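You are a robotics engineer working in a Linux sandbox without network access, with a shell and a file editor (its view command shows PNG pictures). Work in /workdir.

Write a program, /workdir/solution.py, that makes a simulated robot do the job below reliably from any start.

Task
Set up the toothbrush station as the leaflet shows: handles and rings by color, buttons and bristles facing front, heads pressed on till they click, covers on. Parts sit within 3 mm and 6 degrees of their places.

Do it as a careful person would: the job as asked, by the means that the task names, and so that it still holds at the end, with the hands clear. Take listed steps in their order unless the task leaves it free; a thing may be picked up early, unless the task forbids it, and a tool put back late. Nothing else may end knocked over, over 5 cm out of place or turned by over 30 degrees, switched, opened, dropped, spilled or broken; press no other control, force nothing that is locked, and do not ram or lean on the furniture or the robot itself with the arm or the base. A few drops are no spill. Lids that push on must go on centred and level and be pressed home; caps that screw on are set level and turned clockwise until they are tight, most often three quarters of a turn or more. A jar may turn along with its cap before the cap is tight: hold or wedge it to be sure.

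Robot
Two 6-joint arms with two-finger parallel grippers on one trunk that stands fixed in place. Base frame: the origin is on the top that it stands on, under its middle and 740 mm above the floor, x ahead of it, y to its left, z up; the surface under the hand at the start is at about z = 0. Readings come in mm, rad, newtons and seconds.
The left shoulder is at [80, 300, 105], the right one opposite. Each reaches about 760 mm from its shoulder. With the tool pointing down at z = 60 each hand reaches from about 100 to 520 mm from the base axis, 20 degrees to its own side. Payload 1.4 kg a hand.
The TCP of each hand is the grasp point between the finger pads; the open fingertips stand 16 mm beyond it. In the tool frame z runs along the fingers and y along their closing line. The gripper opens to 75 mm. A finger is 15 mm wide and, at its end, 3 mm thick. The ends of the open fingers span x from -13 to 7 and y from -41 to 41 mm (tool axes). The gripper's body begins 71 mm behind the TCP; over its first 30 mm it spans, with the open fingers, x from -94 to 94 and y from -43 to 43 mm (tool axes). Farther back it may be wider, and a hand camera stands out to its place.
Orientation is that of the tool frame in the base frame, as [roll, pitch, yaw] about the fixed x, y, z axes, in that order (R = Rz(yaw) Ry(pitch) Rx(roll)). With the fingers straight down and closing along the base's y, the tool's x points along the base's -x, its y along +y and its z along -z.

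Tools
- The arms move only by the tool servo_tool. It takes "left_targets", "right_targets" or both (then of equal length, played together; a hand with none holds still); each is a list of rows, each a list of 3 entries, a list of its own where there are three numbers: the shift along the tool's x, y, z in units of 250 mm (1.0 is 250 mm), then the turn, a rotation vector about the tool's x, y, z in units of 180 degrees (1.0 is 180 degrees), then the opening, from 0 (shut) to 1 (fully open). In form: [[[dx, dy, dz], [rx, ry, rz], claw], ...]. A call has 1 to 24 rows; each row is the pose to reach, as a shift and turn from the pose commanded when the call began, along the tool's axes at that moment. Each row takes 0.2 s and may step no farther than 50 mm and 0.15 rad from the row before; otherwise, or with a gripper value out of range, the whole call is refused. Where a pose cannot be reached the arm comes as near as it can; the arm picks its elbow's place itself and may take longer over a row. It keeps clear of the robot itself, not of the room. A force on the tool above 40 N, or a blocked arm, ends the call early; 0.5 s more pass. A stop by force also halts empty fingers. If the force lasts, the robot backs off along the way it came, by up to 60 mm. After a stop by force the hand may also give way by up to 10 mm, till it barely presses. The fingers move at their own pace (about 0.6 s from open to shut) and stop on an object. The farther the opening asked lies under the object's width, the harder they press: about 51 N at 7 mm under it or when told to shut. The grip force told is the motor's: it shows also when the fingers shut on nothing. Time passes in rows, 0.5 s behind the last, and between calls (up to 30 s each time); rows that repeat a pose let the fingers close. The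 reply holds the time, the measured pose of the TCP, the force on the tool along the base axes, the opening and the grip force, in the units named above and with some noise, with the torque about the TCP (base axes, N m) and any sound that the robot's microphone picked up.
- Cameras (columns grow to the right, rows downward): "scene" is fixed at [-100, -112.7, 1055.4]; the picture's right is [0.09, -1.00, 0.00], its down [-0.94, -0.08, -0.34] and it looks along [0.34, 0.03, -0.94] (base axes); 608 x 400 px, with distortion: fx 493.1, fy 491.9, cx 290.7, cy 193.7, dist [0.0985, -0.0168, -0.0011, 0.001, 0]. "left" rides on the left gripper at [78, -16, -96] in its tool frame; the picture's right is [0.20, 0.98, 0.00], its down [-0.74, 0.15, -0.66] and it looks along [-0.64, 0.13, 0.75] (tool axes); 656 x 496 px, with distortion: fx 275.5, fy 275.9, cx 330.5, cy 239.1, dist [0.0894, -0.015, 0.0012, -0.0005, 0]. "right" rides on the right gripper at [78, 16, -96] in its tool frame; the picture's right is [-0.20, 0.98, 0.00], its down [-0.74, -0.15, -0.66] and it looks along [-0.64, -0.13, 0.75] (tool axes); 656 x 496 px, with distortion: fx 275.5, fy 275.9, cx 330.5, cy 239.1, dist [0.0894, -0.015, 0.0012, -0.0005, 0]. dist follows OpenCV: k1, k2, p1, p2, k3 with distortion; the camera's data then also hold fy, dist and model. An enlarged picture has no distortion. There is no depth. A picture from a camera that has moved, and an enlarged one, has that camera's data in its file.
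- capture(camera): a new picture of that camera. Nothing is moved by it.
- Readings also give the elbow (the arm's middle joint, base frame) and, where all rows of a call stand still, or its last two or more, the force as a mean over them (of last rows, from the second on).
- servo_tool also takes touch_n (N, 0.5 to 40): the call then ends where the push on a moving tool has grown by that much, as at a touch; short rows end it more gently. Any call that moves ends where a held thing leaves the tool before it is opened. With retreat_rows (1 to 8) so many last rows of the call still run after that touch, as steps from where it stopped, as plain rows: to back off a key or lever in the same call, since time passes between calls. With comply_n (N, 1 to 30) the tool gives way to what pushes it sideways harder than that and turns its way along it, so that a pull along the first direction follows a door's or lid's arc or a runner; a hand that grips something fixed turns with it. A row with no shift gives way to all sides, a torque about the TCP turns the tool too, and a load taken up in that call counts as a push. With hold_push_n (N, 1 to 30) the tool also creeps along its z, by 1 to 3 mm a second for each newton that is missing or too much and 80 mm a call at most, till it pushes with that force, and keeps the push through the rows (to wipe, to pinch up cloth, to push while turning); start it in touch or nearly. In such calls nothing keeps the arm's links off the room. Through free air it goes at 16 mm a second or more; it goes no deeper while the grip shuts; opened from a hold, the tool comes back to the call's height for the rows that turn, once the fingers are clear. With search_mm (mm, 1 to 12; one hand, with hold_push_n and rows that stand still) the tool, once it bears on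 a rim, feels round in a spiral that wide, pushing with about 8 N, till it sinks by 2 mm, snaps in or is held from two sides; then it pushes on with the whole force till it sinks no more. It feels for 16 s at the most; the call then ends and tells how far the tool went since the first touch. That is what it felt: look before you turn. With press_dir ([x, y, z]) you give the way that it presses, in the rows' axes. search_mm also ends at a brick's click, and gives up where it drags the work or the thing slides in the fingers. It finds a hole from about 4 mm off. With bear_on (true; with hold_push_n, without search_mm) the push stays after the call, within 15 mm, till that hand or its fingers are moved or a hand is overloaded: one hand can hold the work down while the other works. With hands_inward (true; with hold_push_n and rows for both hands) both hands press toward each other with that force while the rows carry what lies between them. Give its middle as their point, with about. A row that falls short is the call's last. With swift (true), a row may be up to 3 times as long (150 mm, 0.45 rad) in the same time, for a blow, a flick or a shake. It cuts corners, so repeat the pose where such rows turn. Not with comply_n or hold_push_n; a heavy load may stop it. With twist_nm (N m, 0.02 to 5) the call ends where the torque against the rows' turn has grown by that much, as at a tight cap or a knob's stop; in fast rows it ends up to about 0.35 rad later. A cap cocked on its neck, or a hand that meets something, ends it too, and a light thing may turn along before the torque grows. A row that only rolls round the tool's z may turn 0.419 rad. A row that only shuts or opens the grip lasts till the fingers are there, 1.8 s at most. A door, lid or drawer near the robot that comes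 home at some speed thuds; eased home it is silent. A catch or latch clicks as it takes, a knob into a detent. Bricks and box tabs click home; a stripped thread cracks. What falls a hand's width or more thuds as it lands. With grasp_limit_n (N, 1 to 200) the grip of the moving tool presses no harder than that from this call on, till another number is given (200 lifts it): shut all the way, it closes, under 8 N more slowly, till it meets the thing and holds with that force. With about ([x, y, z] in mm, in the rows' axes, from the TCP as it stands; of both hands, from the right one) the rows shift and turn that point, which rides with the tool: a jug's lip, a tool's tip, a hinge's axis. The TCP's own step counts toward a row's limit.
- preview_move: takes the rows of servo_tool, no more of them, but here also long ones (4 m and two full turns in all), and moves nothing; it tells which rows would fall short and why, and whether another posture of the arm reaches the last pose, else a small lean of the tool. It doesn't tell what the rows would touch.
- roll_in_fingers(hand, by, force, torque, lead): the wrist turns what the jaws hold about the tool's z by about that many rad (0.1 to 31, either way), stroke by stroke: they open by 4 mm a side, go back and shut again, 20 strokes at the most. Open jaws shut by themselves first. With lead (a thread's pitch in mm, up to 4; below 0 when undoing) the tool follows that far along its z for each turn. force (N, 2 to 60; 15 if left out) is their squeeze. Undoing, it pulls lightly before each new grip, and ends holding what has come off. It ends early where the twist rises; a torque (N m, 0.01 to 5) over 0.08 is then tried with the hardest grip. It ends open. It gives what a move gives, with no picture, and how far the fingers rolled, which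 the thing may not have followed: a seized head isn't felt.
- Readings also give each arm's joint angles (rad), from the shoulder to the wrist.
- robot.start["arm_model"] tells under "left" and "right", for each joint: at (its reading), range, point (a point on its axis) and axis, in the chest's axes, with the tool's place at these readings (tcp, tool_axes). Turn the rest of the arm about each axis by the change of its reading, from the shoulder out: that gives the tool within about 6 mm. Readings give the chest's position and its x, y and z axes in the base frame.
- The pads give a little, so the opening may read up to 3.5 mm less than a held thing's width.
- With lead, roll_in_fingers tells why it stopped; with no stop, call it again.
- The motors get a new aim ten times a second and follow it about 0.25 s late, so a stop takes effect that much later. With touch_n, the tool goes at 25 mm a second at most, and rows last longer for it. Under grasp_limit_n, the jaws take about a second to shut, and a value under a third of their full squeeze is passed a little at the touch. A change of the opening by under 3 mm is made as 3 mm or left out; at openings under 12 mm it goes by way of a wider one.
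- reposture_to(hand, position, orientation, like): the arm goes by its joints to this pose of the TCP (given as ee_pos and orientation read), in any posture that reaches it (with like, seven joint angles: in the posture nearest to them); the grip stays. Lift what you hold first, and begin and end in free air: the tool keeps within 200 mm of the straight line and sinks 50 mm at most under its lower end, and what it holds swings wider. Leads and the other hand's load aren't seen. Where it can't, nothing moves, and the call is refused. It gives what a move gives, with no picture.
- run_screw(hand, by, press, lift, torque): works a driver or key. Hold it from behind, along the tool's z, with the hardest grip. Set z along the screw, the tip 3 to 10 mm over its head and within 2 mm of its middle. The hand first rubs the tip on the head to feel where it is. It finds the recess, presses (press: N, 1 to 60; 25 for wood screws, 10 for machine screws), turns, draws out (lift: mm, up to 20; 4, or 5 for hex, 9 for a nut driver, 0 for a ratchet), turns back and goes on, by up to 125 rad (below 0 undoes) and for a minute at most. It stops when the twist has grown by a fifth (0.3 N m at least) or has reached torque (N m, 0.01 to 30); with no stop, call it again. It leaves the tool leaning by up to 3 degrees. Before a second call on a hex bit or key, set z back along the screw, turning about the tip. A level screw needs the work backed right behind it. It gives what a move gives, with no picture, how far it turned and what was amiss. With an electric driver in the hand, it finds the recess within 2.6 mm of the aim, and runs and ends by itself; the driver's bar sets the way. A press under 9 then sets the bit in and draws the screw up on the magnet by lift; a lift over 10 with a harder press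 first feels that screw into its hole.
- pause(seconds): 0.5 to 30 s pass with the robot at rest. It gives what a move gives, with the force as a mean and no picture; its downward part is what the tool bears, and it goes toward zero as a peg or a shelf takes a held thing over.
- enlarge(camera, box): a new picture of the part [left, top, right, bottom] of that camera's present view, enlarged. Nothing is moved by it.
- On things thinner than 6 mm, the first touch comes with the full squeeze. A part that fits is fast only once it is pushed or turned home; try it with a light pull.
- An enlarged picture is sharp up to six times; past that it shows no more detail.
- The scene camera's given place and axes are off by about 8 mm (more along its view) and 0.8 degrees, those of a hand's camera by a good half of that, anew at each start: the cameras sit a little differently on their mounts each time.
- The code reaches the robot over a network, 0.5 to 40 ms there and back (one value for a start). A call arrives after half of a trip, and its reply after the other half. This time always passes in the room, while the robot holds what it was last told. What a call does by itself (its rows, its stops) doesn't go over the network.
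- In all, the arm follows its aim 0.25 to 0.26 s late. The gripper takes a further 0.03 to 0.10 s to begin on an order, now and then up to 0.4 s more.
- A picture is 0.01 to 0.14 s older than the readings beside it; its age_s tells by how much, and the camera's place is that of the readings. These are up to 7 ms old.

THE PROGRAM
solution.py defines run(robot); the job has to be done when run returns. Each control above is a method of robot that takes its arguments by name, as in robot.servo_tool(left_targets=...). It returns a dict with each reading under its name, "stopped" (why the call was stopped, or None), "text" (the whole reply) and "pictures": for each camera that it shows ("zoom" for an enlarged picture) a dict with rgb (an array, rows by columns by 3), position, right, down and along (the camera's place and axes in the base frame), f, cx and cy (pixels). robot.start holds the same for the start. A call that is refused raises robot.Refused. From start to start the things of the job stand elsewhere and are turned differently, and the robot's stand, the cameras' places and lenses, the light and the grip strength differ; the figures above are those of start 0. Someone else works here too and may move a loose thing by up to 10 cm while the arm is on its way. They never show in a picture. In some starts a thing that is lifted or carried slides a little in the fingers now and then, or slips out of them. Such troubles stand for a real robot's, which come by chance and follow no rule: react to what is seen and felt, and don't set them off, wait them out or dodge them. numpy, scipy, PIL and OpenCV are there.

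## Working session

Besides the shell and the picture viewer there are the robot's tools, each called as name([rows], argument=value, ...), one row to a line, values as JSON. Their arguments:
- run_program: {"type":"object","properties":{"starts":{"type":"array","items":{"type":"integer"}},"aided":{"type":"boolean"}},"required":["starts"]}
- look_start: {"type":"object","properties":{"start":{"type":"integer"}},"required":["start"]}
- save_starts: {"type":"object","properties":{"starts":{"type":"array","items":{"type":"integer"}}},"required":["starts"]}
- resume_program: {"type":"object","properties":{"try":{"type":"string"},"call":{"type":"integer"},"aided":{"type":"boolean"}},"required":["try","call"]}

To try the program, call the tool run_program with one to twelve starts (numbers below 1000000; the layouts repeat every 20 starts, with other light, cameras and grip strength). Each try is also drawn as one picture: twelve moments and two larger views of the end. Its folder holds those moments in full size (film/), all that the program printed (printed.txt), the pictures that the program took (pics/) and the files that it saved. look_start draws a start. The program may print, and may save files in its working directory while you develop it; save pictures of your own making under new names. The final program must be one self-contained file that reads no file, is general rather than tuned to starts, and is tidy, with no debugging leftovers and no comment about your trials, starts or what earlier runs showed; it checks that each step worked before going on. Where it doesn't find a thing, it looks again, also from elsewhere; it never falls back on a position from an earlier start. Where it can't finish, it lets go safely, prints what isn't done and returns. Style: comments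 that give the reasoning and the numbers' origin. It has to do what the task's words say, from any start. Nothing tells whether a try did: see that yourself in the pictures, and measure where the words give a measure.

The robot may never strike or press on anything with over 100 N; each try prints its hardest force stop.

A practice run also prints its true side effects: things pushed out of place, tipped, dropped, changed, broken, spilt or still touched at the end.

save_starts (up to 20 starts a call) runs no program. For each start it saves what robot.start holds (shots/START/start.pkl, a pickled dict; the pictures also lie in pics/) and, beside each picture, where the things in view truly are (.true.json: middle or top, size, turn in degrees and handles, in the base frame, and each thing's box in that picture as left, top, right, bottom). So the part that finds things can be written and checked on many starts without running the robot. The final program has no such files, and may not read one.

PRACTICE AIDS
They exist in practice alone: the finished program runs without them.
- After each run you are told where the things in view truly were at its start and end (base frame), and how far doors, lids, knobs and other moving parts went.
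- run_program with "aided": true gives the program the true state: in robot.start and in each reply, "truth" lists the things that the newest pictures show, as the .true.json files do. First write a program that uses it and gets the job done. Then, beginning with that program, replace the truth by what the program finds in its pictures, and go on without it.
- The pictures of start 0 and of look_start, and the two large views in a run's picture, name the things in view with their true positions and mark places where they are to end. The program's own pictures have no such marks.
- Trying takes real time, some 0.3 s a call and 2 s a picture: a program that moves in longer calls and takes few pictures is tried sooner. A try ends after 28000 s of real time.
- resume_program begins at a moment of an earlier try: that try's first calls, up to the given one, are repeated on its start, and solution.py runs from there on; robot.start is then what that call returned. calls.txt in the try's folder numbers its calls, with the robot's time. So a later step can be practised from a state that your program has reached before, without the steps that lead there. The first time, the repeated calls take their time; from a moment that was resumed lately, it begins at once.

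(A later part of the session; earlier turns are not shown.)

```bash
cd /workdir; wc -l src/*.py dev/*.py; cat src/a_geom.py src/b_vision.py
```

```text
   143 src/a_geom.py
   322 src/b_vision.py
    51 src/c_shapes.py
   184 src/c_tparts.py
   251 src/d_arm.py
   148 src/e_space.py
    77 src/f_calibrate.py
   169 src/g_bench.py
   119 src/g_find.py
   140 src/h_station.py
   404 src/i_moves.py
    44 src/j_job.py
    70 dev/cal1.py
    27 dev/cal2.py
     5 dev/dry.py
    44 dev/env.py
    90 dev/exp_parts.py
    61 dev/harness.py
    16 dev/job.py
    33 dev/kin.py
    56 dev/lib0.py
    18 dev/lib1.py
    17 dev/mont.py
    13 dev/part.py
    24 dev/plot.py
     9 dev/res.py
    15 dev/selfc.py
    46 dev/shape.py
    10 dev/show.py
    23 dev/sum.py
    30 dev/t.py
    19 dev/t2.py
     9 dev/tr.py
    31 dev/vis0.py
  2718 total
import collections
import copy
import itertools

import cv2
import numpy as np
from scipy.optimize import least_squares
from scipy.sparse.csgraph import dijkstra
from scipy.spatial import ConvexHull
from scipy.spatial.transform import Rotation

# ----------------------------------------------------------------------------------------------
# Geometry. Poses are 4 x 4 matrices, lengths are mm, and angles with a name of their own
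# (azimuth, tilt, yaw) are degrees.
# ----------------------------------------------------------------------------------------------
UP = np.array([0.0, 0.0, 1.0])


def rot(vector):
    """The rotation matrix of a rotation vector."""
    return cv2.Rodrigues(np.asarray(vector, float))[0]


def rotvec(matrix):
    return Rotation.from_matrix(matrix).as_rotvec()


def pose(point=(0, 0, 0), matrix=np.eye(3)):
    T = np.eye(4)
    T[:3, :3], T[:3, 3] = matrix, point
    return T


def upright(point, yaw=0.0):
    return pose(point, rot(UP * np.radians(yaw)))


def inverse(T):
    return pose(-T[:3, :3].T @ T[:3, 3], T[:3, :3].T)


def carry(T, points):
    return np.asarray(points, float) @ T[:3, :3].T + T[:3, 3]


def shifted(T, by):
    return pose(T[:3, 3] + by, T[:3, :3])


def blend(A, B, share):
    turn = rotvec(A[:3, :3].T @ B[:3, :3])
    return pose(A[:3, 3] + share * (B[:3, 3] - A[:3, 3]), A[:3, :3] @ rot(share * turn))


def gap(A, B):
    """Distance (mm) and angle (rad) between two poses."""
    return np.linalg.norm(B[:3, 3] - A[:3, 3]), np.linalg.norm(rotvec(A[:3, :3].T @ B[:3, :3]))


def yaw_of(T):
    return np.degrees(np.arctan2(T[1, 0], T[0, 0]))


def lean_of(T):
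    return np.degrees(np.arccos(np.clip(T[2, 2], -1, 1)))


def wrap(angle, period=360.0):
    return (angle + period / 2) % period - period / 2


def unit(v):
    return v / (np.linalg.norm(v, axis=-1, keepdims=True) + 1e-12)


def heading(azimuth):
    return np.array([np.cos(np.radians(azimuth)), np.sin(np.radians(azimuth)), 0.0])


def hand_pose(point, azimuth, tilt):
    """Fingers tilted from straight down toward azimuth, closing line level, camera behind."""
    return pose(point, rot(UP * np.radians(azimuth)) @ rot([0, -np.radians(tilt), 0]) @ np.diag([-1.0, 1, -1]))


def attitude_of(T):
    """The azimuth and tilt of a hand_pose."""
    azimuth = np.degrees(np.arctan2(-T[0, 1], T[1, 1]))
    return azimuth, np.degrees(np.arctan2(T[:3, 2] @ heading(azimuth), -T[2, 2]))


class Chain:
    """An arm's six moving joints, from robot.start["arm_model"]."""
    MOVING = [0, 1, 3, 4, 5, 6]

    def __init__(self, model, chest):
        self.home = np.array(model["at"])[self.MOVING]
        self.limits = np.array(model["range"])[self.MOVING]
        self.points = np.array(model["point"])[self.MOVING] + chest
        self.axes = unit(np.array(model["axis"], float)[self.MOVING])
        self.tool = pose(np.array(model["tcp"]) + chest,
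                         Rotation.from_matrix(np.array(model["tool_axes"]).T).as_matrix())
        self.base = self.points[0] * [1, 1, 0]

    def links(self, q):
        """The tool's pose, and a point and the axis of each joint."""
        R, t = np.eye(3), np.zeros(3)
        points, axes = np.empty((6, 3)), np.empty((6, 3))
        for j in range(6):
            points[j], axes[j] = R @ self.points[j] + t, R @ self.axes[j]
            turn = rot(axes[j] * (q[j] - self.home[j]))
            R, t = turn @ R, turn @ (t - points[j]) + points[j]
        return pose(t, R) @ self.tool, points, axes

    def forward(self, q):
        return self.links(q)[0]

    def guess(self, T):
        """Joint angles near those of T: the shoulder faces it and the wrist rolls to its azimuth."""
        facing = np.arctan2(T[1, 3] - self.base[1], T[0, 3] - self.base[0])
        roll = np.radians(wrap(attitude_of(T)[0] - np.degrees(facing)))
        return self.home + [facing * self.axes[0, 2], 0, 0.3, -0.3, 0, roll * self.axes[5, 2]]

    def solve(self, T, q=None):
        """The joint angles for T and how far (rad) they stay inside their ranges, -1 if out of reach."""
        q = self.guess(T) if q is None else q.copy()
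        for _ in range(25):
            now, points, axes = self.links(q)
            # 200 mm, about the hand's length, makes turns comparable with shifts.
            error = np.r_[T[:3, 3] - now[:3, 3], 200 * cv2.Rodrigues(T[:3, :3] @ now[:3, :3].T)[0].ravel()]
            if np.abs(error).max() < 0.02:
                return q, min((q - self.limits[:, 0]).min(), (self.limits[:, 1] - q).min())
            J = np.hstack([np.cross(axes, now[:3, 3] - points), 200 * axes]).T
            step = np.linalg.solve(J.T @ J + 10 * np.eye(6), J.T @ error)
            q += step * min(1.0, 0.5 / np.abs(step).max())
        return q, -1.0


class Trouble(Exception):
    """A step can't go on as planned."""


class Lost(Trouble):
    """A part has to be looked for."""


# ----------------------------------------------------------------------------------------------
# Seeing. A thing is a set of convex pieces, and its pose is found by laying their outlines on
# the edges in pictures.
# ----------------------------------------------------------------------------------------------
# Hue (middle, half width; degrees) and the range of saturation of each paint.
# Thin printed lines blur into their white ground, so their ranges are wider.
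PAINTS = {
    "blue": (220, 16, 0.48, 1.1), "pink": (348, 22, 0.18, 0.68), "green": (122, 36, 0.30, 1.1),
    "orange": (20, 12, 0.68, 1.1), "sky": (197, 22, 0.13, 0.62), "tuft": (200, 14, 0.42, 1.1),
    "teal": (177, 16, 0.42, 1.1), "purple": (275, 26, 0.33, 1.1), "yellow": (41, 10, 0.62, 1.1),
    "red": (359, 12, 0.60, 1.1), "white": (0, 999, -1.0, 0.36),
    "blue print": (222, 28, 0.17, 1.1), "pink print": (345, 28, 0.11, 1.1),
    "green print": (122, 48, 0.14, 1.1), "orange print": (22, 15, 0.36, 1.1),
}


def ramp(x, width):
    return np.clip(x / width + 0.5, 0, 1)


def likeness(rgb, paint, fade=1.0):
    """How well colours (0 to 1, last axis r, g, b) match a paint, which may have faded, from 0 to 1."""
    if paint == "black":
        return ramp(0.25 - rgb.max(-1), 0.2)
    hsv = cv2.cvtColor(rgb.reshape(-1, 1, 3), cv2.COLOR_RGB2HSV).reshape(rgb.shape)
    hue, width, low, high = PAINTS[paint]
    return (ramp(width - np.abs(wrap(hsv[..., 0] - hue)), 8) * ramp(hsv[..., 1] - low * fade, 0.1)
            * ramp(high - hsv[..., 1], 0.1) * ramp(hsv[..., 2] - 0.06, 0.06))


class Piece:
    """A convex solid, or a flat patch seen from the side of its normal.

    The paint lies inside the outline, or outside it for a hole. Without paint it only hides."""

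    def __init__(self, corners, paint=None, normal=None, hole=False):
        self.corners, self.paint, self.normal, self.hole = np.asarray(corners, float), paint, normal, hole
        self.planes = None
        if normal is None:
            self.planes = np.unique(ConvexHull(self.corners).equations.round(4), axis=0)
        self.middle = (self.corners.min(0) + self.corners.max(0)) / 2
        self.radius = np.linalg.norm(self.corners - self.middle, axis=1).max()
        self.width = np.median(np.ptp(self.corners, axis=0))

    def hides(self, eye, points):
        """Which lines of sight from the eye to the points pass through the solid."""
        start = self.planes[:, :3] @ eye + self.planes[:, 3]
        slope = (points - eye) @ self.planes[:, :3].T
        cut = -start / np.where(np.abs(slope) < 1e-9, 1e-9, slope)
        enters = np.where(slope < 0, cut, 0).max(1)
        return enters < np.where(slope < 0, 1, cut).min(1, initial=1) - 0.002


def cube(middle, half):
    return middle + half * np.array(list(itertools.product((-1, 1), repeat=3)))


def circle(radius, height, at=(0, 0), count=48):
    angle = np.linspace(0, 2 * np.pi, count, endpoint=False)
    return np.c_[at[0] + radius * np.cos(angle), at[1] + radius * np.sin(angle), np.full(count, height)]


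def lathe(*profile, at=(0, 0), count=48):
    """The corners of a round body with the given (height, diameter) pairs."""
    return np.vstack([circle(diameter / 2, height, at, count) for height, diameter in profile])


def slab(size, heights, radius=0.0, at=(0, 0)):
    """The corners of a box with rounded upright edges."""
    rim = circle(radius + 1e-3, 0, count=16) @ rot(UP * 1e-3).T
    rim[:, :2] += np.sign(rim[:, :2]) * (np.array(size) / 2 - radius) + at
    return np.vstack([rim + UP * height for height in heights])


class Thing:
    def __init__(self, pieces, where):
        self.pieces, self.pose = pieces, where


class Picture:
    def __init__(self, shot, camera, hand=(), white=1.0):
        """camera is the camera's true pose, hand lists the things that ride in front of it, and
        white is the colour in which it shows white."""
        self.pose, self.hand = camera, list(hand)
        self.levels = [np.asarray(shot["rgb"], np.float32) / np.float32(255 * white)]
        self.size = np.array(self.levels[0].shape[1::-1])
        self.focal = np.array([shot["f"], shot.get("fy", shot["f"])])
        self.middle, self.lens = np.array([shot["cx"], shot["cy"]]), shot.get("dist")
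        self.maps = {}

    @property
    def eye(self):
        return self.pose[:3, 3]

    def pixels(self, local):
        """Projects points given in the camera's frame."""
        x, y = np.moveaxis(local[..., :2] / np.maximum(local[..., 2:], 1.0), -1, 0)
        if self.lens is not None:
            k1, k2, p1, p2 = self.lens[:4]
            r2 = np.minimum(x * x + y * y, 3.0)  # past the picture's corners the polynomial folds back
            gain = 1 + k1 * r2 + k2 * r2 * r2
            x, y = (x * gain + 2 * p1 * x * y + p2 * (r2 + 2 * x * x),
                    y * gain + p1 * (r2 + 2 * y * y) + 2 * p2 * x * y)
        return np.stack([x, y], -1) * self.focal + self.middle

    def project(self, points):
        return self.pixels(carry(inverse(self.pose), points))

    def shows(self, pixels, margin=2):
        return ((pixels > margin) & (pixels < self.size - 1 - margin)).all(-1)

    def sample(self, pixels, stride=1.0):
        """Colours at the pixels, smoothed to suit samples that lie stride pixels apart."""
        level = int(np.clip(np.log2(max(stride, 1.0)) + 0.3, 0, 4))
        while len(self.levels) <= level:
            self.levels.append(cv2.pyrDown(self.levels[-1]))
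        flat = (pixels / 2 ** level).astype(np.float32).reshape(len(pixels), -1, 2)
        colours = cv2.remap(self.levels[level], flat, None, cv2.INTER_LINEAR, borderMode=cv2.BORDER_REPLICATE)
        return colours.reshape(pixels.shape[:-1] + (3,))

    def painted(self, pixels, paint):
        """The likeness to a paint at the pixels; NaN outside the picture."""
        if paint not in self.maps:
            self.maps[paint] = likeness(cv2.GaussianBlur(self.levels[0], (0, 0), 0.8), paint)
        u = np.clip(np.rint(pixels), 0, self.size - 1).astype(int)
        return np.where(self.shows(pixels, 0), self.maps[paint][u[..., 1], u[..., 0]], np.nan)

    def spots(self, paint, diameter, heights, around, reach, hole=0.0, capped=False):
        """Where an upright round thing of that paint and size may stand, as (score, place), best first.

        The paint has to fill the thing's outline, or its near wall if something else caps it, and to
        be missing just outside."""
        radius, pitch = diameter / 2, max(2.0, diameter / 14)
        steps = np.arange(-reach, reach + pitch, pitch)
        grid = np.stack(np.meshgrid(around[0] + steps, around[1] + steps, [0.0]), -1)[:, :, 0]
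        away = unit((grid - self.eye) * [1, 1, 0])[..., None, :]
        levels = np.linspace(heights[0], heights[1], 7)[1:-1]
        inside = [[x * radius, y * radius * capped, z] for x, y in ((-0.6, -0.8), (0, -1), (0.6, -0.8)) for z in levels]
        outside = [[side * (radius + 3), 0, z] for side in (-1, 1) for z in levels]
        outside += [[0, -radius - 4, heights[0]], [0, radius + 4, heights[1]]] * 2
        if hole:
            inside = circle((diameter + hole) / 4, heights[1], count=12)
            outside += [[0, 0, heights[1]]] * (4 if heights[0] == heights[1] else 0)
        means = []
        for probe in map(np.array, (inside, outside)):
            points = grid[..., None, :] + probe[:, :1] * np.cross(away, UP) + probe[:, 1:2] * away + probe[:, 2:] * UP
            values = self.painted(self.project(points), paint)
            means.append(np.nansum(values, -1) / np.maximum(np.isfinite(values).sum(-1), 0.7 * len(probe)))
        score = cv2.GaussianBlur(means[0] * (1 - means[1]) ** 2, (0, 0), 0.8)
        width = int(diameter / pitch) | 1
        peaks = np.argwhere((score == cv2.dilate(score, np.ones((width, width)))) & (score > 0.2))
        found = []
        for i, j in sorted(peaks, key=lambda peak: -score[tuple(peak)]):
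            if all(np.linalg.norm(grid[i, j] - place) > radius for _, place in found):
                found.append((score[i, j], grid[i, j]))
        return found

    def patches(self, paint, height, around, reach):
        """The patches of a paint, laid on a level plane: (middle, yaw of the long side, length, width),
        the largest first."""
        steps = np.arange(-reach, reach, 1.5)
        grid = np.stack(np.meshgrid(around[0] + steps, around[1] + steps, [height]), -1)[:, :, 0]
        mask = (np.nan_to_num(self.painted(self.project(grid), paint)) > 0.5).astype(np.uint8)
        mask = cv2.morphologyEx(mask, cv2.MORPH_OPEN, np.ones((2, 2), np.uint8))
        outlines = cv2.findContours(mask, cv2.RETR_EXTERNAL, cv2.CHAIN_APPROX_SIMPLE)[0]
        for outline in sorted(outlines, key=cv2.contourArea, reverse=True):
            middle, size, angle = cv2.minAreaRect(outline)
            yield (np.r_[around[:2] + 1.5 * np.array(middle) - reach, 0], angle + 90 * (size[0] < size[1]),
                   1.5 * max(size), 1.5 * min(size))

    def hidden(self, points, things, but=None):
        covered = np.zeros(len(points), bool)
        for thing in list(things) + self.hand:
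            back = inverse(thing.pose)
            eye, local = carry(back, self.eye), carry(back, points)
            solids = [piece for piece in thing.pieces if piece.planes is not None and (thing, piece) != but]
            if solids and len(points):
                middles = np.array([piece.middle for piece in solids]) - eye
                misses = (middles ** 2).sum(1) - (unit(local - eye) @ middles.T).max(0) ** 2
                for piece, miss in zip(solids, misses):
                    if miss < piece.radius ** 2:
                        covered |= piece.hides(eye, local)
        return covered

    def outline(self, thing, piece, others=()):
        """Visible points on a piece's outline (base frame), and its outward normals in the picture."""
        to_camera = inverse(self.pose) @ thing.pose
        local = carry(to_camera, piece.corners)
        averted = piece.normal is not None and (to_camera[:3, :3] @ piece.normal) @ unit(local[0]) > -0.12
        if averted or local[:, 2].min() < 10:
            return np.zeros((0, 3)), np.zeros((0, 2))
        ring = local[cv2.convexHull((1000 * local[:, :2] / local[:, 2:]).astype(np.float32),
                                    returnPoints=False)[:, 0]]
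        ring = np.vstack([ring, ring[:1]])
        # Samples are spread by the length that the outline has across the line of sight.
        run = np.r_[0, np.cumsum(np.linalg.norm(np.diff(unit(ring), axis=0), axis=1))]
        count = int(np.clip(run[-1] * self.focal[0] / 3, 16, 600))
        spots = (np.arange(count) + 0.5) / count * run[-1]
        here, ahead = (np.stack([np.interp(spots + extra, run, ring[:, i]) for i in range(3)], 1)
                       for extra in (0, 1e-4))
        pixels = self.pixels(here)
        along = unit(self.pixels(ahead) - pixels)
        points = carry(self.pose, here)
        keep = self.shows(pixels, 3)
        keep &= np.arange(count) % (keep.sum() // 130 + 1) == 0
        keep[keep] = ~self.hidden(points[keep], [thing] + [t for t in others if t is not thing], (thing, piece))
        return points[keep], np.c_[along[:, 1], -along[:, 0]][keep] * (-1 if piece.hole else 1)

    def edges(self, points, normals, paint, reach):
        """Searches reach mm to both sides of the points for the edge of the paint.

        Returns the edges' pixels and a weight from 0 (none found) to 1."""
        pixels = self.project(points)
        scale = self.focal[0] / np.median(carry(inverse(self.pose), points)[:, 2])
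        stride = max(0.6, reach * scale / 12)
        steps = np.arange(-17, 18) * stride
        line = pixels[:, None] + steps[:, None] * normals[:, None]
        side = max(stride, 1.2) * np.c_[normals[:, 1], -normals[:, 0]][:, None]
        colours = sum(self.sample(line + k * side, stride) for k in (-1, 0, 1)) / 3
        # Square roots keep a step in the shade as telling as one in the light.
        roots = np.sqrt(colours)
        change = roots[:, 2:] - roots[:, :-2]
        tint = change - change.mean(-1, keepdims=True)
        contrast = np.linalg.norm(change + 1.5 * tint, axis=-1)[:, 3:-3]
        match = likeness(colours, paint)
        inner, outer = np.maximum(match[:, :-8], match[:, 1:-7]), match[:, 8:]
        # A glossy rim is pale and a shaded one has no colour left: paint 2 mm farther in, or darkness, counts too.
        deep = likeness(self.sample(line[:, 4:-4] - 2 * scale * normals[:, None], stride), paint, 0.3)
        dark = ramp(0.1 - colours[:, 1:-7].max(-1), 0.06)
        inner = np.maximum(inner, np.maximum(0.7 * deep, 0.4 * dark))
        score = contrast * inner * (1 - (0.3 if paint in ("white", "black") else 0.7) * outer)
        score *= self.shows(line[:, 4:-4], 1) * np.exp(-0.5 * (steps[4:-4] / max(reach * scale, 2.0)) ** 2)
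        peak = (contrast[:, 1:-1] >= contrast[:, :-2]) & (contrast[:, 1:-1] > contrast[:, 2:])
        best = (score[:, 1:-1] * peak).argmax(1)
        rows = np.arange(len(points))
        a, b, c = (contrast[rows, best + i] for i in range(3))
        offset = steps[5:-5][best] + stride * np.clip(0.5 * (c - a) / (2 * b - a - c + 1e-9), -0.5, 0.5)
        weight = np.clip((score[:, 1:-1] * peak)[rows, best] / (0.02 * min(stride, 1.5)) - 0.7, 0, 1)
        return pixels + offset[:, None] * normals, weight

    def support(self, thing, others=(), paints=None):
        """The share of the thing's visible outline that lies on a fitting edge, and its sample count."""
        found = []
        for piece in thing.pieces:
            if piece.paint and (paints is None or piece.paint in paints):
                points, normals = self.outline(thing, piece, others)
                if len(points):
                    pixels, weight = self.edges(points, normals, piece.paint, 1.0)
                    allowed = 1.0 + 0.3 * self.focal[0] / np.linalg.norm(points - self.eye, axis=1)
                    found += list(weight * (np.linalg.norm(pixels - self.project(points), axis=1) < allowed))
        return (float(np.mean(found)) if len(found) >= 10 else 0.0), len(found)


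class Freedom:
    """Lets things or pictures move together in a fit, about a pivot, with these standard
    deviations along (mm) and round (degrees) the axes."""

    def __init__(self, members, shift, turn, pivot=None, axes=np.eye(3)):
        self.members, self.axes = members if isinstance(members, list) else [members], axes
        self.spread = np.r_[np.ones(3) * shift, np.ones(3) * np.radians(turn)]
        self.pivot = np.array(self.members[0].pose[:3, 3] if pivot is None else pivot)
        self.moved = np.zeros(6)

    def move(self, step):
        pivot = self.pivot + self.axes @ step[:3]
        motion = pose(pivot, rot(self.axes @ step[3:])) @ pose(-self.pivot)
        for member in self.members:
            member.pose = motion @ member.pose
        self.pivot = pivot
        self.moved += step


def fit(sights, freedoms, reaches=(5, 3, 1.5, 0.8), others=()):
    """Moves the freedoms till the things of the (picture, thing) pairs lie on their edges.

    Each round searches a shorter reach (mm). Returns each freedom's remaining standard deviations."""
    things = list({id(t): t for t in [thing for _, thing in sights] + list(others)}.values())
    spread = np.concatenate([freedom.spread for freedom in freedoms])
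    size = len(spread)
    information = np.diag(spread ** -2)
    for reach in reaches:
        rows, misses, weights, swells = [], [], [], []
        for picture, thing in sights:
            for piece in thing.pieces:
                # A search that is wider than a piece would mistake it for its neighbours.
                usable = piece.paint and piece.width > 1.5 * reach
                points, normals = picture.outline(thing, piece, things) if usable else ((), ())
                if not len(points):
                    continue
                found, weight = picture.edges(points, normals, piece.paint, reach)
                pixels = picture.project(points)
                slope = np.stack([((picture.project(points + 0.01 * axis) - pixels) * normals).sum(1) / 0.01
                                  for axis in np.eye(3)], 1)
                scale = np.linalg.norm(slope, axis=1)
                slope /= scale[:, None]
                row = np.zeros((len(points), size))
                for i, freedom in enumerate(freedoms):
                    sign = sum((m is thing) - (m is picture) for m in freedom.members)
                    row[:, 6 * i:6 * i + 6] = sign * np.c_[slope @ freedom.axes,
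                                                           np.cross(points - freedom.pivot, slope) @ freedom.axes]
                rows.append(row)
                misses.append(((found - pixels) * normals).sum(1) / scale)
                # Neighbouring samples err alike, so each counts as if it were a pixel and 0.25 mm off.
                weights.append(weight / (0.25 + 1.0 / scale) ** 2)
                swells.append(np.full(len(points), len(swells)))
        if not rows:
            continue
        # Blur and facets make each outline a little fatter or thinner: one more unknown per piece.
        A = np.hstack([np.vstack(rows), np.eye(len(swells))[np.concatenate(swells)]])
        miss, weight = np.concatenate(misses), np.concatenate(weights)
        prior = np.r_[spread, np.full(len(swells), 0.06)] ** -2
        moved = np.r_[np.concatenate([freedom.moved for freedom in freedoms]), np.zeros(len(swells))]
        step = np.zeros(len(prior))
        for tolerance in reach * np.array([0.8, 0.5, 0.3, 0.2, 0.2]):
            trust = weight / (1 + ((miss - A @ step) / tolerance) ** 2) ** 2
            information = A.T @ (A * trust[:, None]) + np.diag(prior)
            step = np.linalg.solve(information, A.T @ (trust * miss) - prior * moved)
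        for i, freedom in enumerate(freedoms):
            freedom.move(step[6 * i:6 * i + 6])
    return np.sqrt(np.diag(np.linalg.inv(information))[:size]).reshape(-1, 6) * np.repeat([1, 180 / np.pi], 3)
```

```bash
cd /workdir; cat src/c_shapes.py src/c_tparts.py
```

```text
# ----------------------------------------------------------------------------------------------
# The things, as measured in enlarged pictures. Each has its origin under its middle, z up, and
# its front toward -y.
# ----------------------------------------------------------------------------------------------
COLOURS = ["blue", "pink", "green", "orange"]  # the leaflet's order, left to right from the front
BAR_TOP = 36.0
SOCKETS = {colour: np.array([(i - 1.5) * 64, 38.0, BAR_TOP]) for i, colour in enumerate(COLOURS)}
FRONT = np.array([0.0, -1.0, 0.0])
STATION = [Piece(circle(radius, BAR_TOP, SOCKETS[colour]), colour + " print", UP, hole)
           for colour in COLOURS for radius, hole in ((19.9, False), (14.5, True))]
STATION += [Piece(slab((260, 56), (0, BAR_TOP - 0.5), at=(0, 38))), Piece(slab((270, 140), (0, 12)))]
STATION += [Piece(slab(size, (12, 17), at=at)) for size, at in  # the fence round the insert's place
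            (((184, 3.5), (0, 2.7)), ((184, 3.5), (0, -61.9)), ((3.5, 68), (-90.3, -29.6)), ((3.5, 68), (90.3, -29.6)))]


def finger_section(z, far, thick, side):
    return [[x, side * y, z] for x in (far, 7.0) for y in (0.0, thick)]


# A finger in the tool's frame, shut: a slim tip whose outline is traced, and the wedge behind it.
FINGERS = {side: [Piece(finger_section(16, -5, 2.6, side) + finger_section(-10, -24, 7.0, side), "black"),
                  Piece(finger_section(-10, -24, 7.0, side) + finger_section(-66, -88, 28, side))]
           for side in (-1, 1)}


def fingers_at(tool, opening):
    return [Thing(FINGERS[side], tool @ pose([0, side * opening / 2, 0])) for side in (-1, 1)]


# The rest of the hand: the fingers' rail, the motor, and the camera on its stalk.
PALM = [Piece(slab((112, 104), (-112, -68), at=(-44, 0))), Piece(lathe((-200, 76), (-112, 76), at=(-44, 0), count=12)),
        Piece(slab((70, 50), (-135, -105), at=(40, 0)))]
CAMERAS = {side: Piece(slab((36, 36), (-18, 18)) @ rot([0, 0.7, 0]) + [94, y, -106])
           for side, y in (("left", -19), ("right", 19))}
FINGERTIP = np.array([7.0, 0.0, 16.0])  # the corner that is lowest when the hand leans forward
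ROW_MIDDLE = np.array([0.0, 38.0, BAR_TOP])

# The brush tray, with its origin in the middle of the row of handles.
TRAY_FLOOR = 4.0
COLLARS = [np.array([x, 0.0, TRAY_FLOOR]) for x in (-90, -30, 30, 90)]
TRAY = [Piece(lathe((0, 35), (24, 35), at=collar, count=12)) for collar in COLLARS]
TRAY += [Piece(lathe((0, 6), (17, 6), at=(collar[0], -64), count=6)) for collar in COLLARS]  # the heads' pegs
TRAY += [Piece(slab(size, (0, 16), at=at)) for size, at in (((250, 5), (0, 35)), ((250, 5), (0, -211)),
                                                            ((5, 250), (-123, -88)), ((5, 250), (123, -88)))]


def zone(xs, ys, height, lean=0.0):
    """A block to keep out of, whose near face may lean away by lean mm for each mm of height."""
    return Thing([Piece([[x + lean * z, y, z] for x in xs for y in ys for z in (0, height)])], np.eye(4))


# ----------------------------------------------------------------------------------------------
# The parts: how each kind is recognised, gripped and fitted
# ----------------------------------------------------------------------------------------------
Grip = collections.namedtuple("Grip", "cost pose width")  # the hand's pose is given in the part's frame
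Blob = collections.namedtuple("Blob", "diameter heights hole ahead capped", defaults=(0.0, 0.0, False))


def facing_front(corners):
    """Turns corners that were made along z so that they stand out of a part's front."""
    return corners[:, [0, 2, 1]] * [1, -1, 1]


class Part(Thing):
    period = 15  # the yaw after which it looks the same; round parts are tried in steps this wide
    blob = None  # the round patch of paint by which it is first picked out
    tips = None  # how far the fingertips stay short of its axis, and above its foot
    widths = None  # its width between the fingers, for each direction from which they may come
    tilt = 30  # the hand's tilt that suits it best
    squeeze = 200  # N: no limit
    entries = None  # the heights over its seat at which it has to find its way onto or into something
    slack = 0.9  # mm that it may be off centre at the last entry
    pushes = (5,)  # N: the forces with which it is seated, one after the other
    snaps = False
    spare = 8.0  # mm by which the fingers open to let it go

    def __init__(self, name, paint, pieces, carrier, seat):
        """seat is its place in the frame of the thing that is to carry it."""
        super().__init__(pieces, None)
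        self.name, self.paint, self.carrier, self.seat = name, paint, carrier, seat
        self.seated = False
        self.height = max(piece.corners[:, 2].max() for piece in pieces)
        self.least_width = min(self.widths.values())

    @property
    def place(self):
        return self.carrier.pose @ self.seat

    @property
    def round(self):
        return self.period < 90

    def alike(self, where):
        """The poses that can't be told from this one."""
        return [where @ upright((0, 0, 0), yaw) for yaw in range(0, 360, self.period)]

    def grips(self):
        return self.grips_at((0, 0), self.widths)

    def grips_at(self, centre, widths, cost=0.0):
        short, height = self.tips
        return [Grip(cost + abs(tilt - self.tilt) / 30 + abs(turn) / 90,
                     hand_pose([*centre, height] - short * heading(90 + turn), 90 + turn, tilt) @ pose(-FINGERTIP), width)
                for turn, width in widths.items() for tilt in range(-10, 47, 4)]

    def view(self, height):
        """Points, in the frame of its place, round what has to be seen when its foot is so high."""
        return cube(height * UP, np.array([self.blob.diameter / 2 + 9] * 2 + [22]))

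    def guesses(self, picture, around, reach):
        """For each patch of its paint in a picture, the poses that it may have there."""
        diameter, heights, hole, ahead, capped = self.blob
        turns = sorted(range(30 - self.period // 2, self.period // 2 + 1, 30), key=abs)[:7] if not self.round else [0]
        spots = picture.spots(self.paint, diameter, np.add(heights, TRAY_FLOOR), around, reach, hole, capped)
        for _, place in spots[:12]:
            toward = np.degrees(np.arctan2(*(place - picture.eye)[1::-1])) - 90
            yield [upright(place + TRAY_FLOOR * UP, toward + turn) @ pose(-ahead * FRONT) for turn in turns]

    def lift(self, grip):
        """The rise that takes the fingertips 10 mm over its top, and a held part over the collars."""
        return max(45.0, self.height + 10 - carry(grip.pose, FINGERTIP)[2])


class Handle(Part):
    period, blob, tips, entries = 360, Blob(25.9, (20, 112)), (-2, 63), (24,)
    widths = dict.fromkeys((0, -20, 20, -45, 45, -135, 135, 180), 25.9)

    def __init__(self, colour, station):
        pieces = [Piece(lathe((0, 23), (1.7, 25.9), (103, 25.9), (112.7, 21.3)), colour),
                  Piece(facing_front(lathe((12.2, 10.4), (13.8, 10.4), at=(0, 83), count=24)), "white"),  # button
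                  Piece(lathe((112.7, 9.1), (121.8, 9.1), count=24), "white"),  # neck
                  Piece(lathe((121.8, 5.7), (138.3, 5.7), (140, 2), count=24), "white")]  # shaft
        super().__init__(colour + " handle", colour, pieces, station, pose(SOCKETS[colour] - 24 * UP))


class Ring(Part):
    """It passes the shaft's tip, then the neck, and rests on the handle's shoulder."""
    blob, tips, widths = Blob(21.5, (0, 8.9), 10.4), (3, 1.2), {0: 21.5}
    entries, slack = (27.3, 9.1), 0.7

    def __init__(self, handle):
        pieces = [Piece(lathe((0, 19.5), (1, 21.5), (8.15, 21.5), (8.9, 20)), handle.paint),
                  Piece(circle(5.2, 8.9), handle.paint, UP, hole=True)]
        super().__init__(handle.paint + " ring", handle.paint, pieces, handle, pose(112.7 * UP))


class Head(Part):
    """The fingers take its flat plate, and their tips bear on its cone when it is pressed."""
    period, blob, tips, tilt = 360, Blob(10, (46, 64), ahead=6), (0, 25), 34
    widths, entries, pushes, snaps = {0: 11.4, 180: 11.4}, (18.2,), (8, 14, 19, 24, 29, 34), True

    def __init__(self, handle):
        plate = np.vstack([slab((11.4, 4.4), (45.2, 64.9), 1.4, (0, 0.5)), slab((8.5, 1.5), (43.8, 66.3), 0.1, (0, 0.5))])
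        pieces = [Piece(lathe((0, 14.1), (18.3, 14.1), (31.2, 7.2), count=24), "white"),
                  Piece(lathe((31.2, 7.2), (43.8, 6.2), count=24), "white"), Piece(plate, "white")]
        # 6 rows of 3 tufts, blue and white in turn.
        pieces += [Piece(facing_front(lathe((1.7, 2.95), (10.8, 2.95), at=(3.22 * column, 62.9 - 3.25 * row), count=12)),
                         "tuft" if (row + column) % 2 else None)
                   for row in range(6) for column in (-1, 0, 1)]
        super().__init__("head of the %s brush" % handle.paint, "sky", pieces, handle, pose(121.8 * UP))


class Cover(Part):
    period, blob, tips, tilt = 180, Blob(24, (0, 30)), (2, 10), 34
    widths, entries, pushes = {0: 20, 90: 23}, (26.5,), (6,)

    def __init__(self, head):
        body = np.vstack([slab((20, 23), (0, 27.5), 4.6), slab((18.5, 21.5), (29.25,), 3.9), slab((15, 18), (30,), 2.6)])
        super().__init__(head.name.replace("head", "cover"), "sky", [Piece(body, "sky")], head, pose([0, -3.5, 39.8]))


class Insert(Part):
    """Its sides can't be gripped so near the brushes: the fingers go into two pockets and take the
    wall between them."""
    period, blob, tips, tilt = 360, Blob(58.7, (0, 16)), (2.7, 7), 34
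    widths, entries, slack = {0: 21.6, 180: 21.6}, (5,), 0.7
    POCKETS = {"tumbler": (-56.0, 49.3), "toothpaste": (5.0, 29.6), "floss": (59.5, 39.7)}  # x, diameter

    def __init__(self, station):
        pieces = [Piece(slab((174.6, 58.7), (0, 16), 4.7), "teal")]
        pieces += [Piece(circle(diameter / 2, 16, (x, 0)), "teal", UP, hole=True) for x, diameter in self.POCKETS.values()]
        super().__init__("drip insert", "teal", pieces, station, pose([0, -29.6, 12]))

    def grips(self):
        return self.grips_at((-20.6, 0), self.widths) + self.grips_at((0, 0), {90: 58.7, -90: 58.7}, 1.2)

    def view(self, height):
        return cube(np.array([0, 28, 16]), np.array([110, 60, 14]))

    def guesses(self, picture, around, reach):
        for place, axis, length, width in picture.patches(self.paint, TRAY_FLOOR + 12, around, reach + 90):
            if 150 < length < 210 and 45 < width < 90:
                yield [upright(place + TRAY_FLOOR * UP, axis + turn) for turn in (0, 180)]


class Sundry(Part):
    """What stands in the insert. These are hollow or soft, and get a light grip."""
    entries, squeeze, tilt, spare = (11.5,), 14, 34, 6.0

    def __init__(self, name, paint, pieces, insert):
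        super().__init__(name, paint, pieces, insert, pose([Insert.POCKETS[name][0], 0, 4.5]))


class Tumbler(Sundry):
    blob, tips, widths = Blob(47, (0, 72)), (0, 42), {0: 47.8}

    def __init__(self, insert):
        super().__init__("tumbler", "purple", [Piece(lathe((0, 43.5), (1.3, 46), (71.4, 48), (72.1, 46.6)), "purple"),
                                               Piece(circle(20.6, 72.1), "purple", UP, hole=True)], insert)


class Paste(Sundry):
    """It stands on its cap, and flattens from there to its crimp."""
    period, blob, tips, widths = 180, Blob(27.3, (0, 20.7), capped=True), (0, 58), {0: 38.5}

    def __init__(self, insert):
        def section(height):
            share = (height - 20.7) / 65.3
            return circle(0.5, height) * [26.9 + 12.1 * share, 26.9 - 21.2 * share, 1]

        pieces = [Piece(lathe((0, 25.3), (1, 27.3), (20.7, 27.3)), "red")]
        pieces += [Piece(np.vstack([section(low), section(high)]), paint)
                   for low, high, paint in ((20.7, 41.9, "white"), (41.9, 52.6, "red"), (52.6, 86, "white"))]
        super().__init__("toothpaste", "red", pieces, insert)


class Floss(Sundry):
    blob, tips, widths, tilt = Blob(37.1, (0, 25.2), capped=True), (4, 24), {0: 38}, 38

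    def __init__(self, insert):
        lid = lathe((25.2, 37), (25.7, 38), (31.7, 38), (33.3, 36.6), (34, 33.3))
        super().__init__("floss", "yellow", [Piece(lathe((0, 35.6), (0.8, 37.1), (25.2, 37.1)), "yellow"),
                                             Piece(lid, "white")], insert)
```

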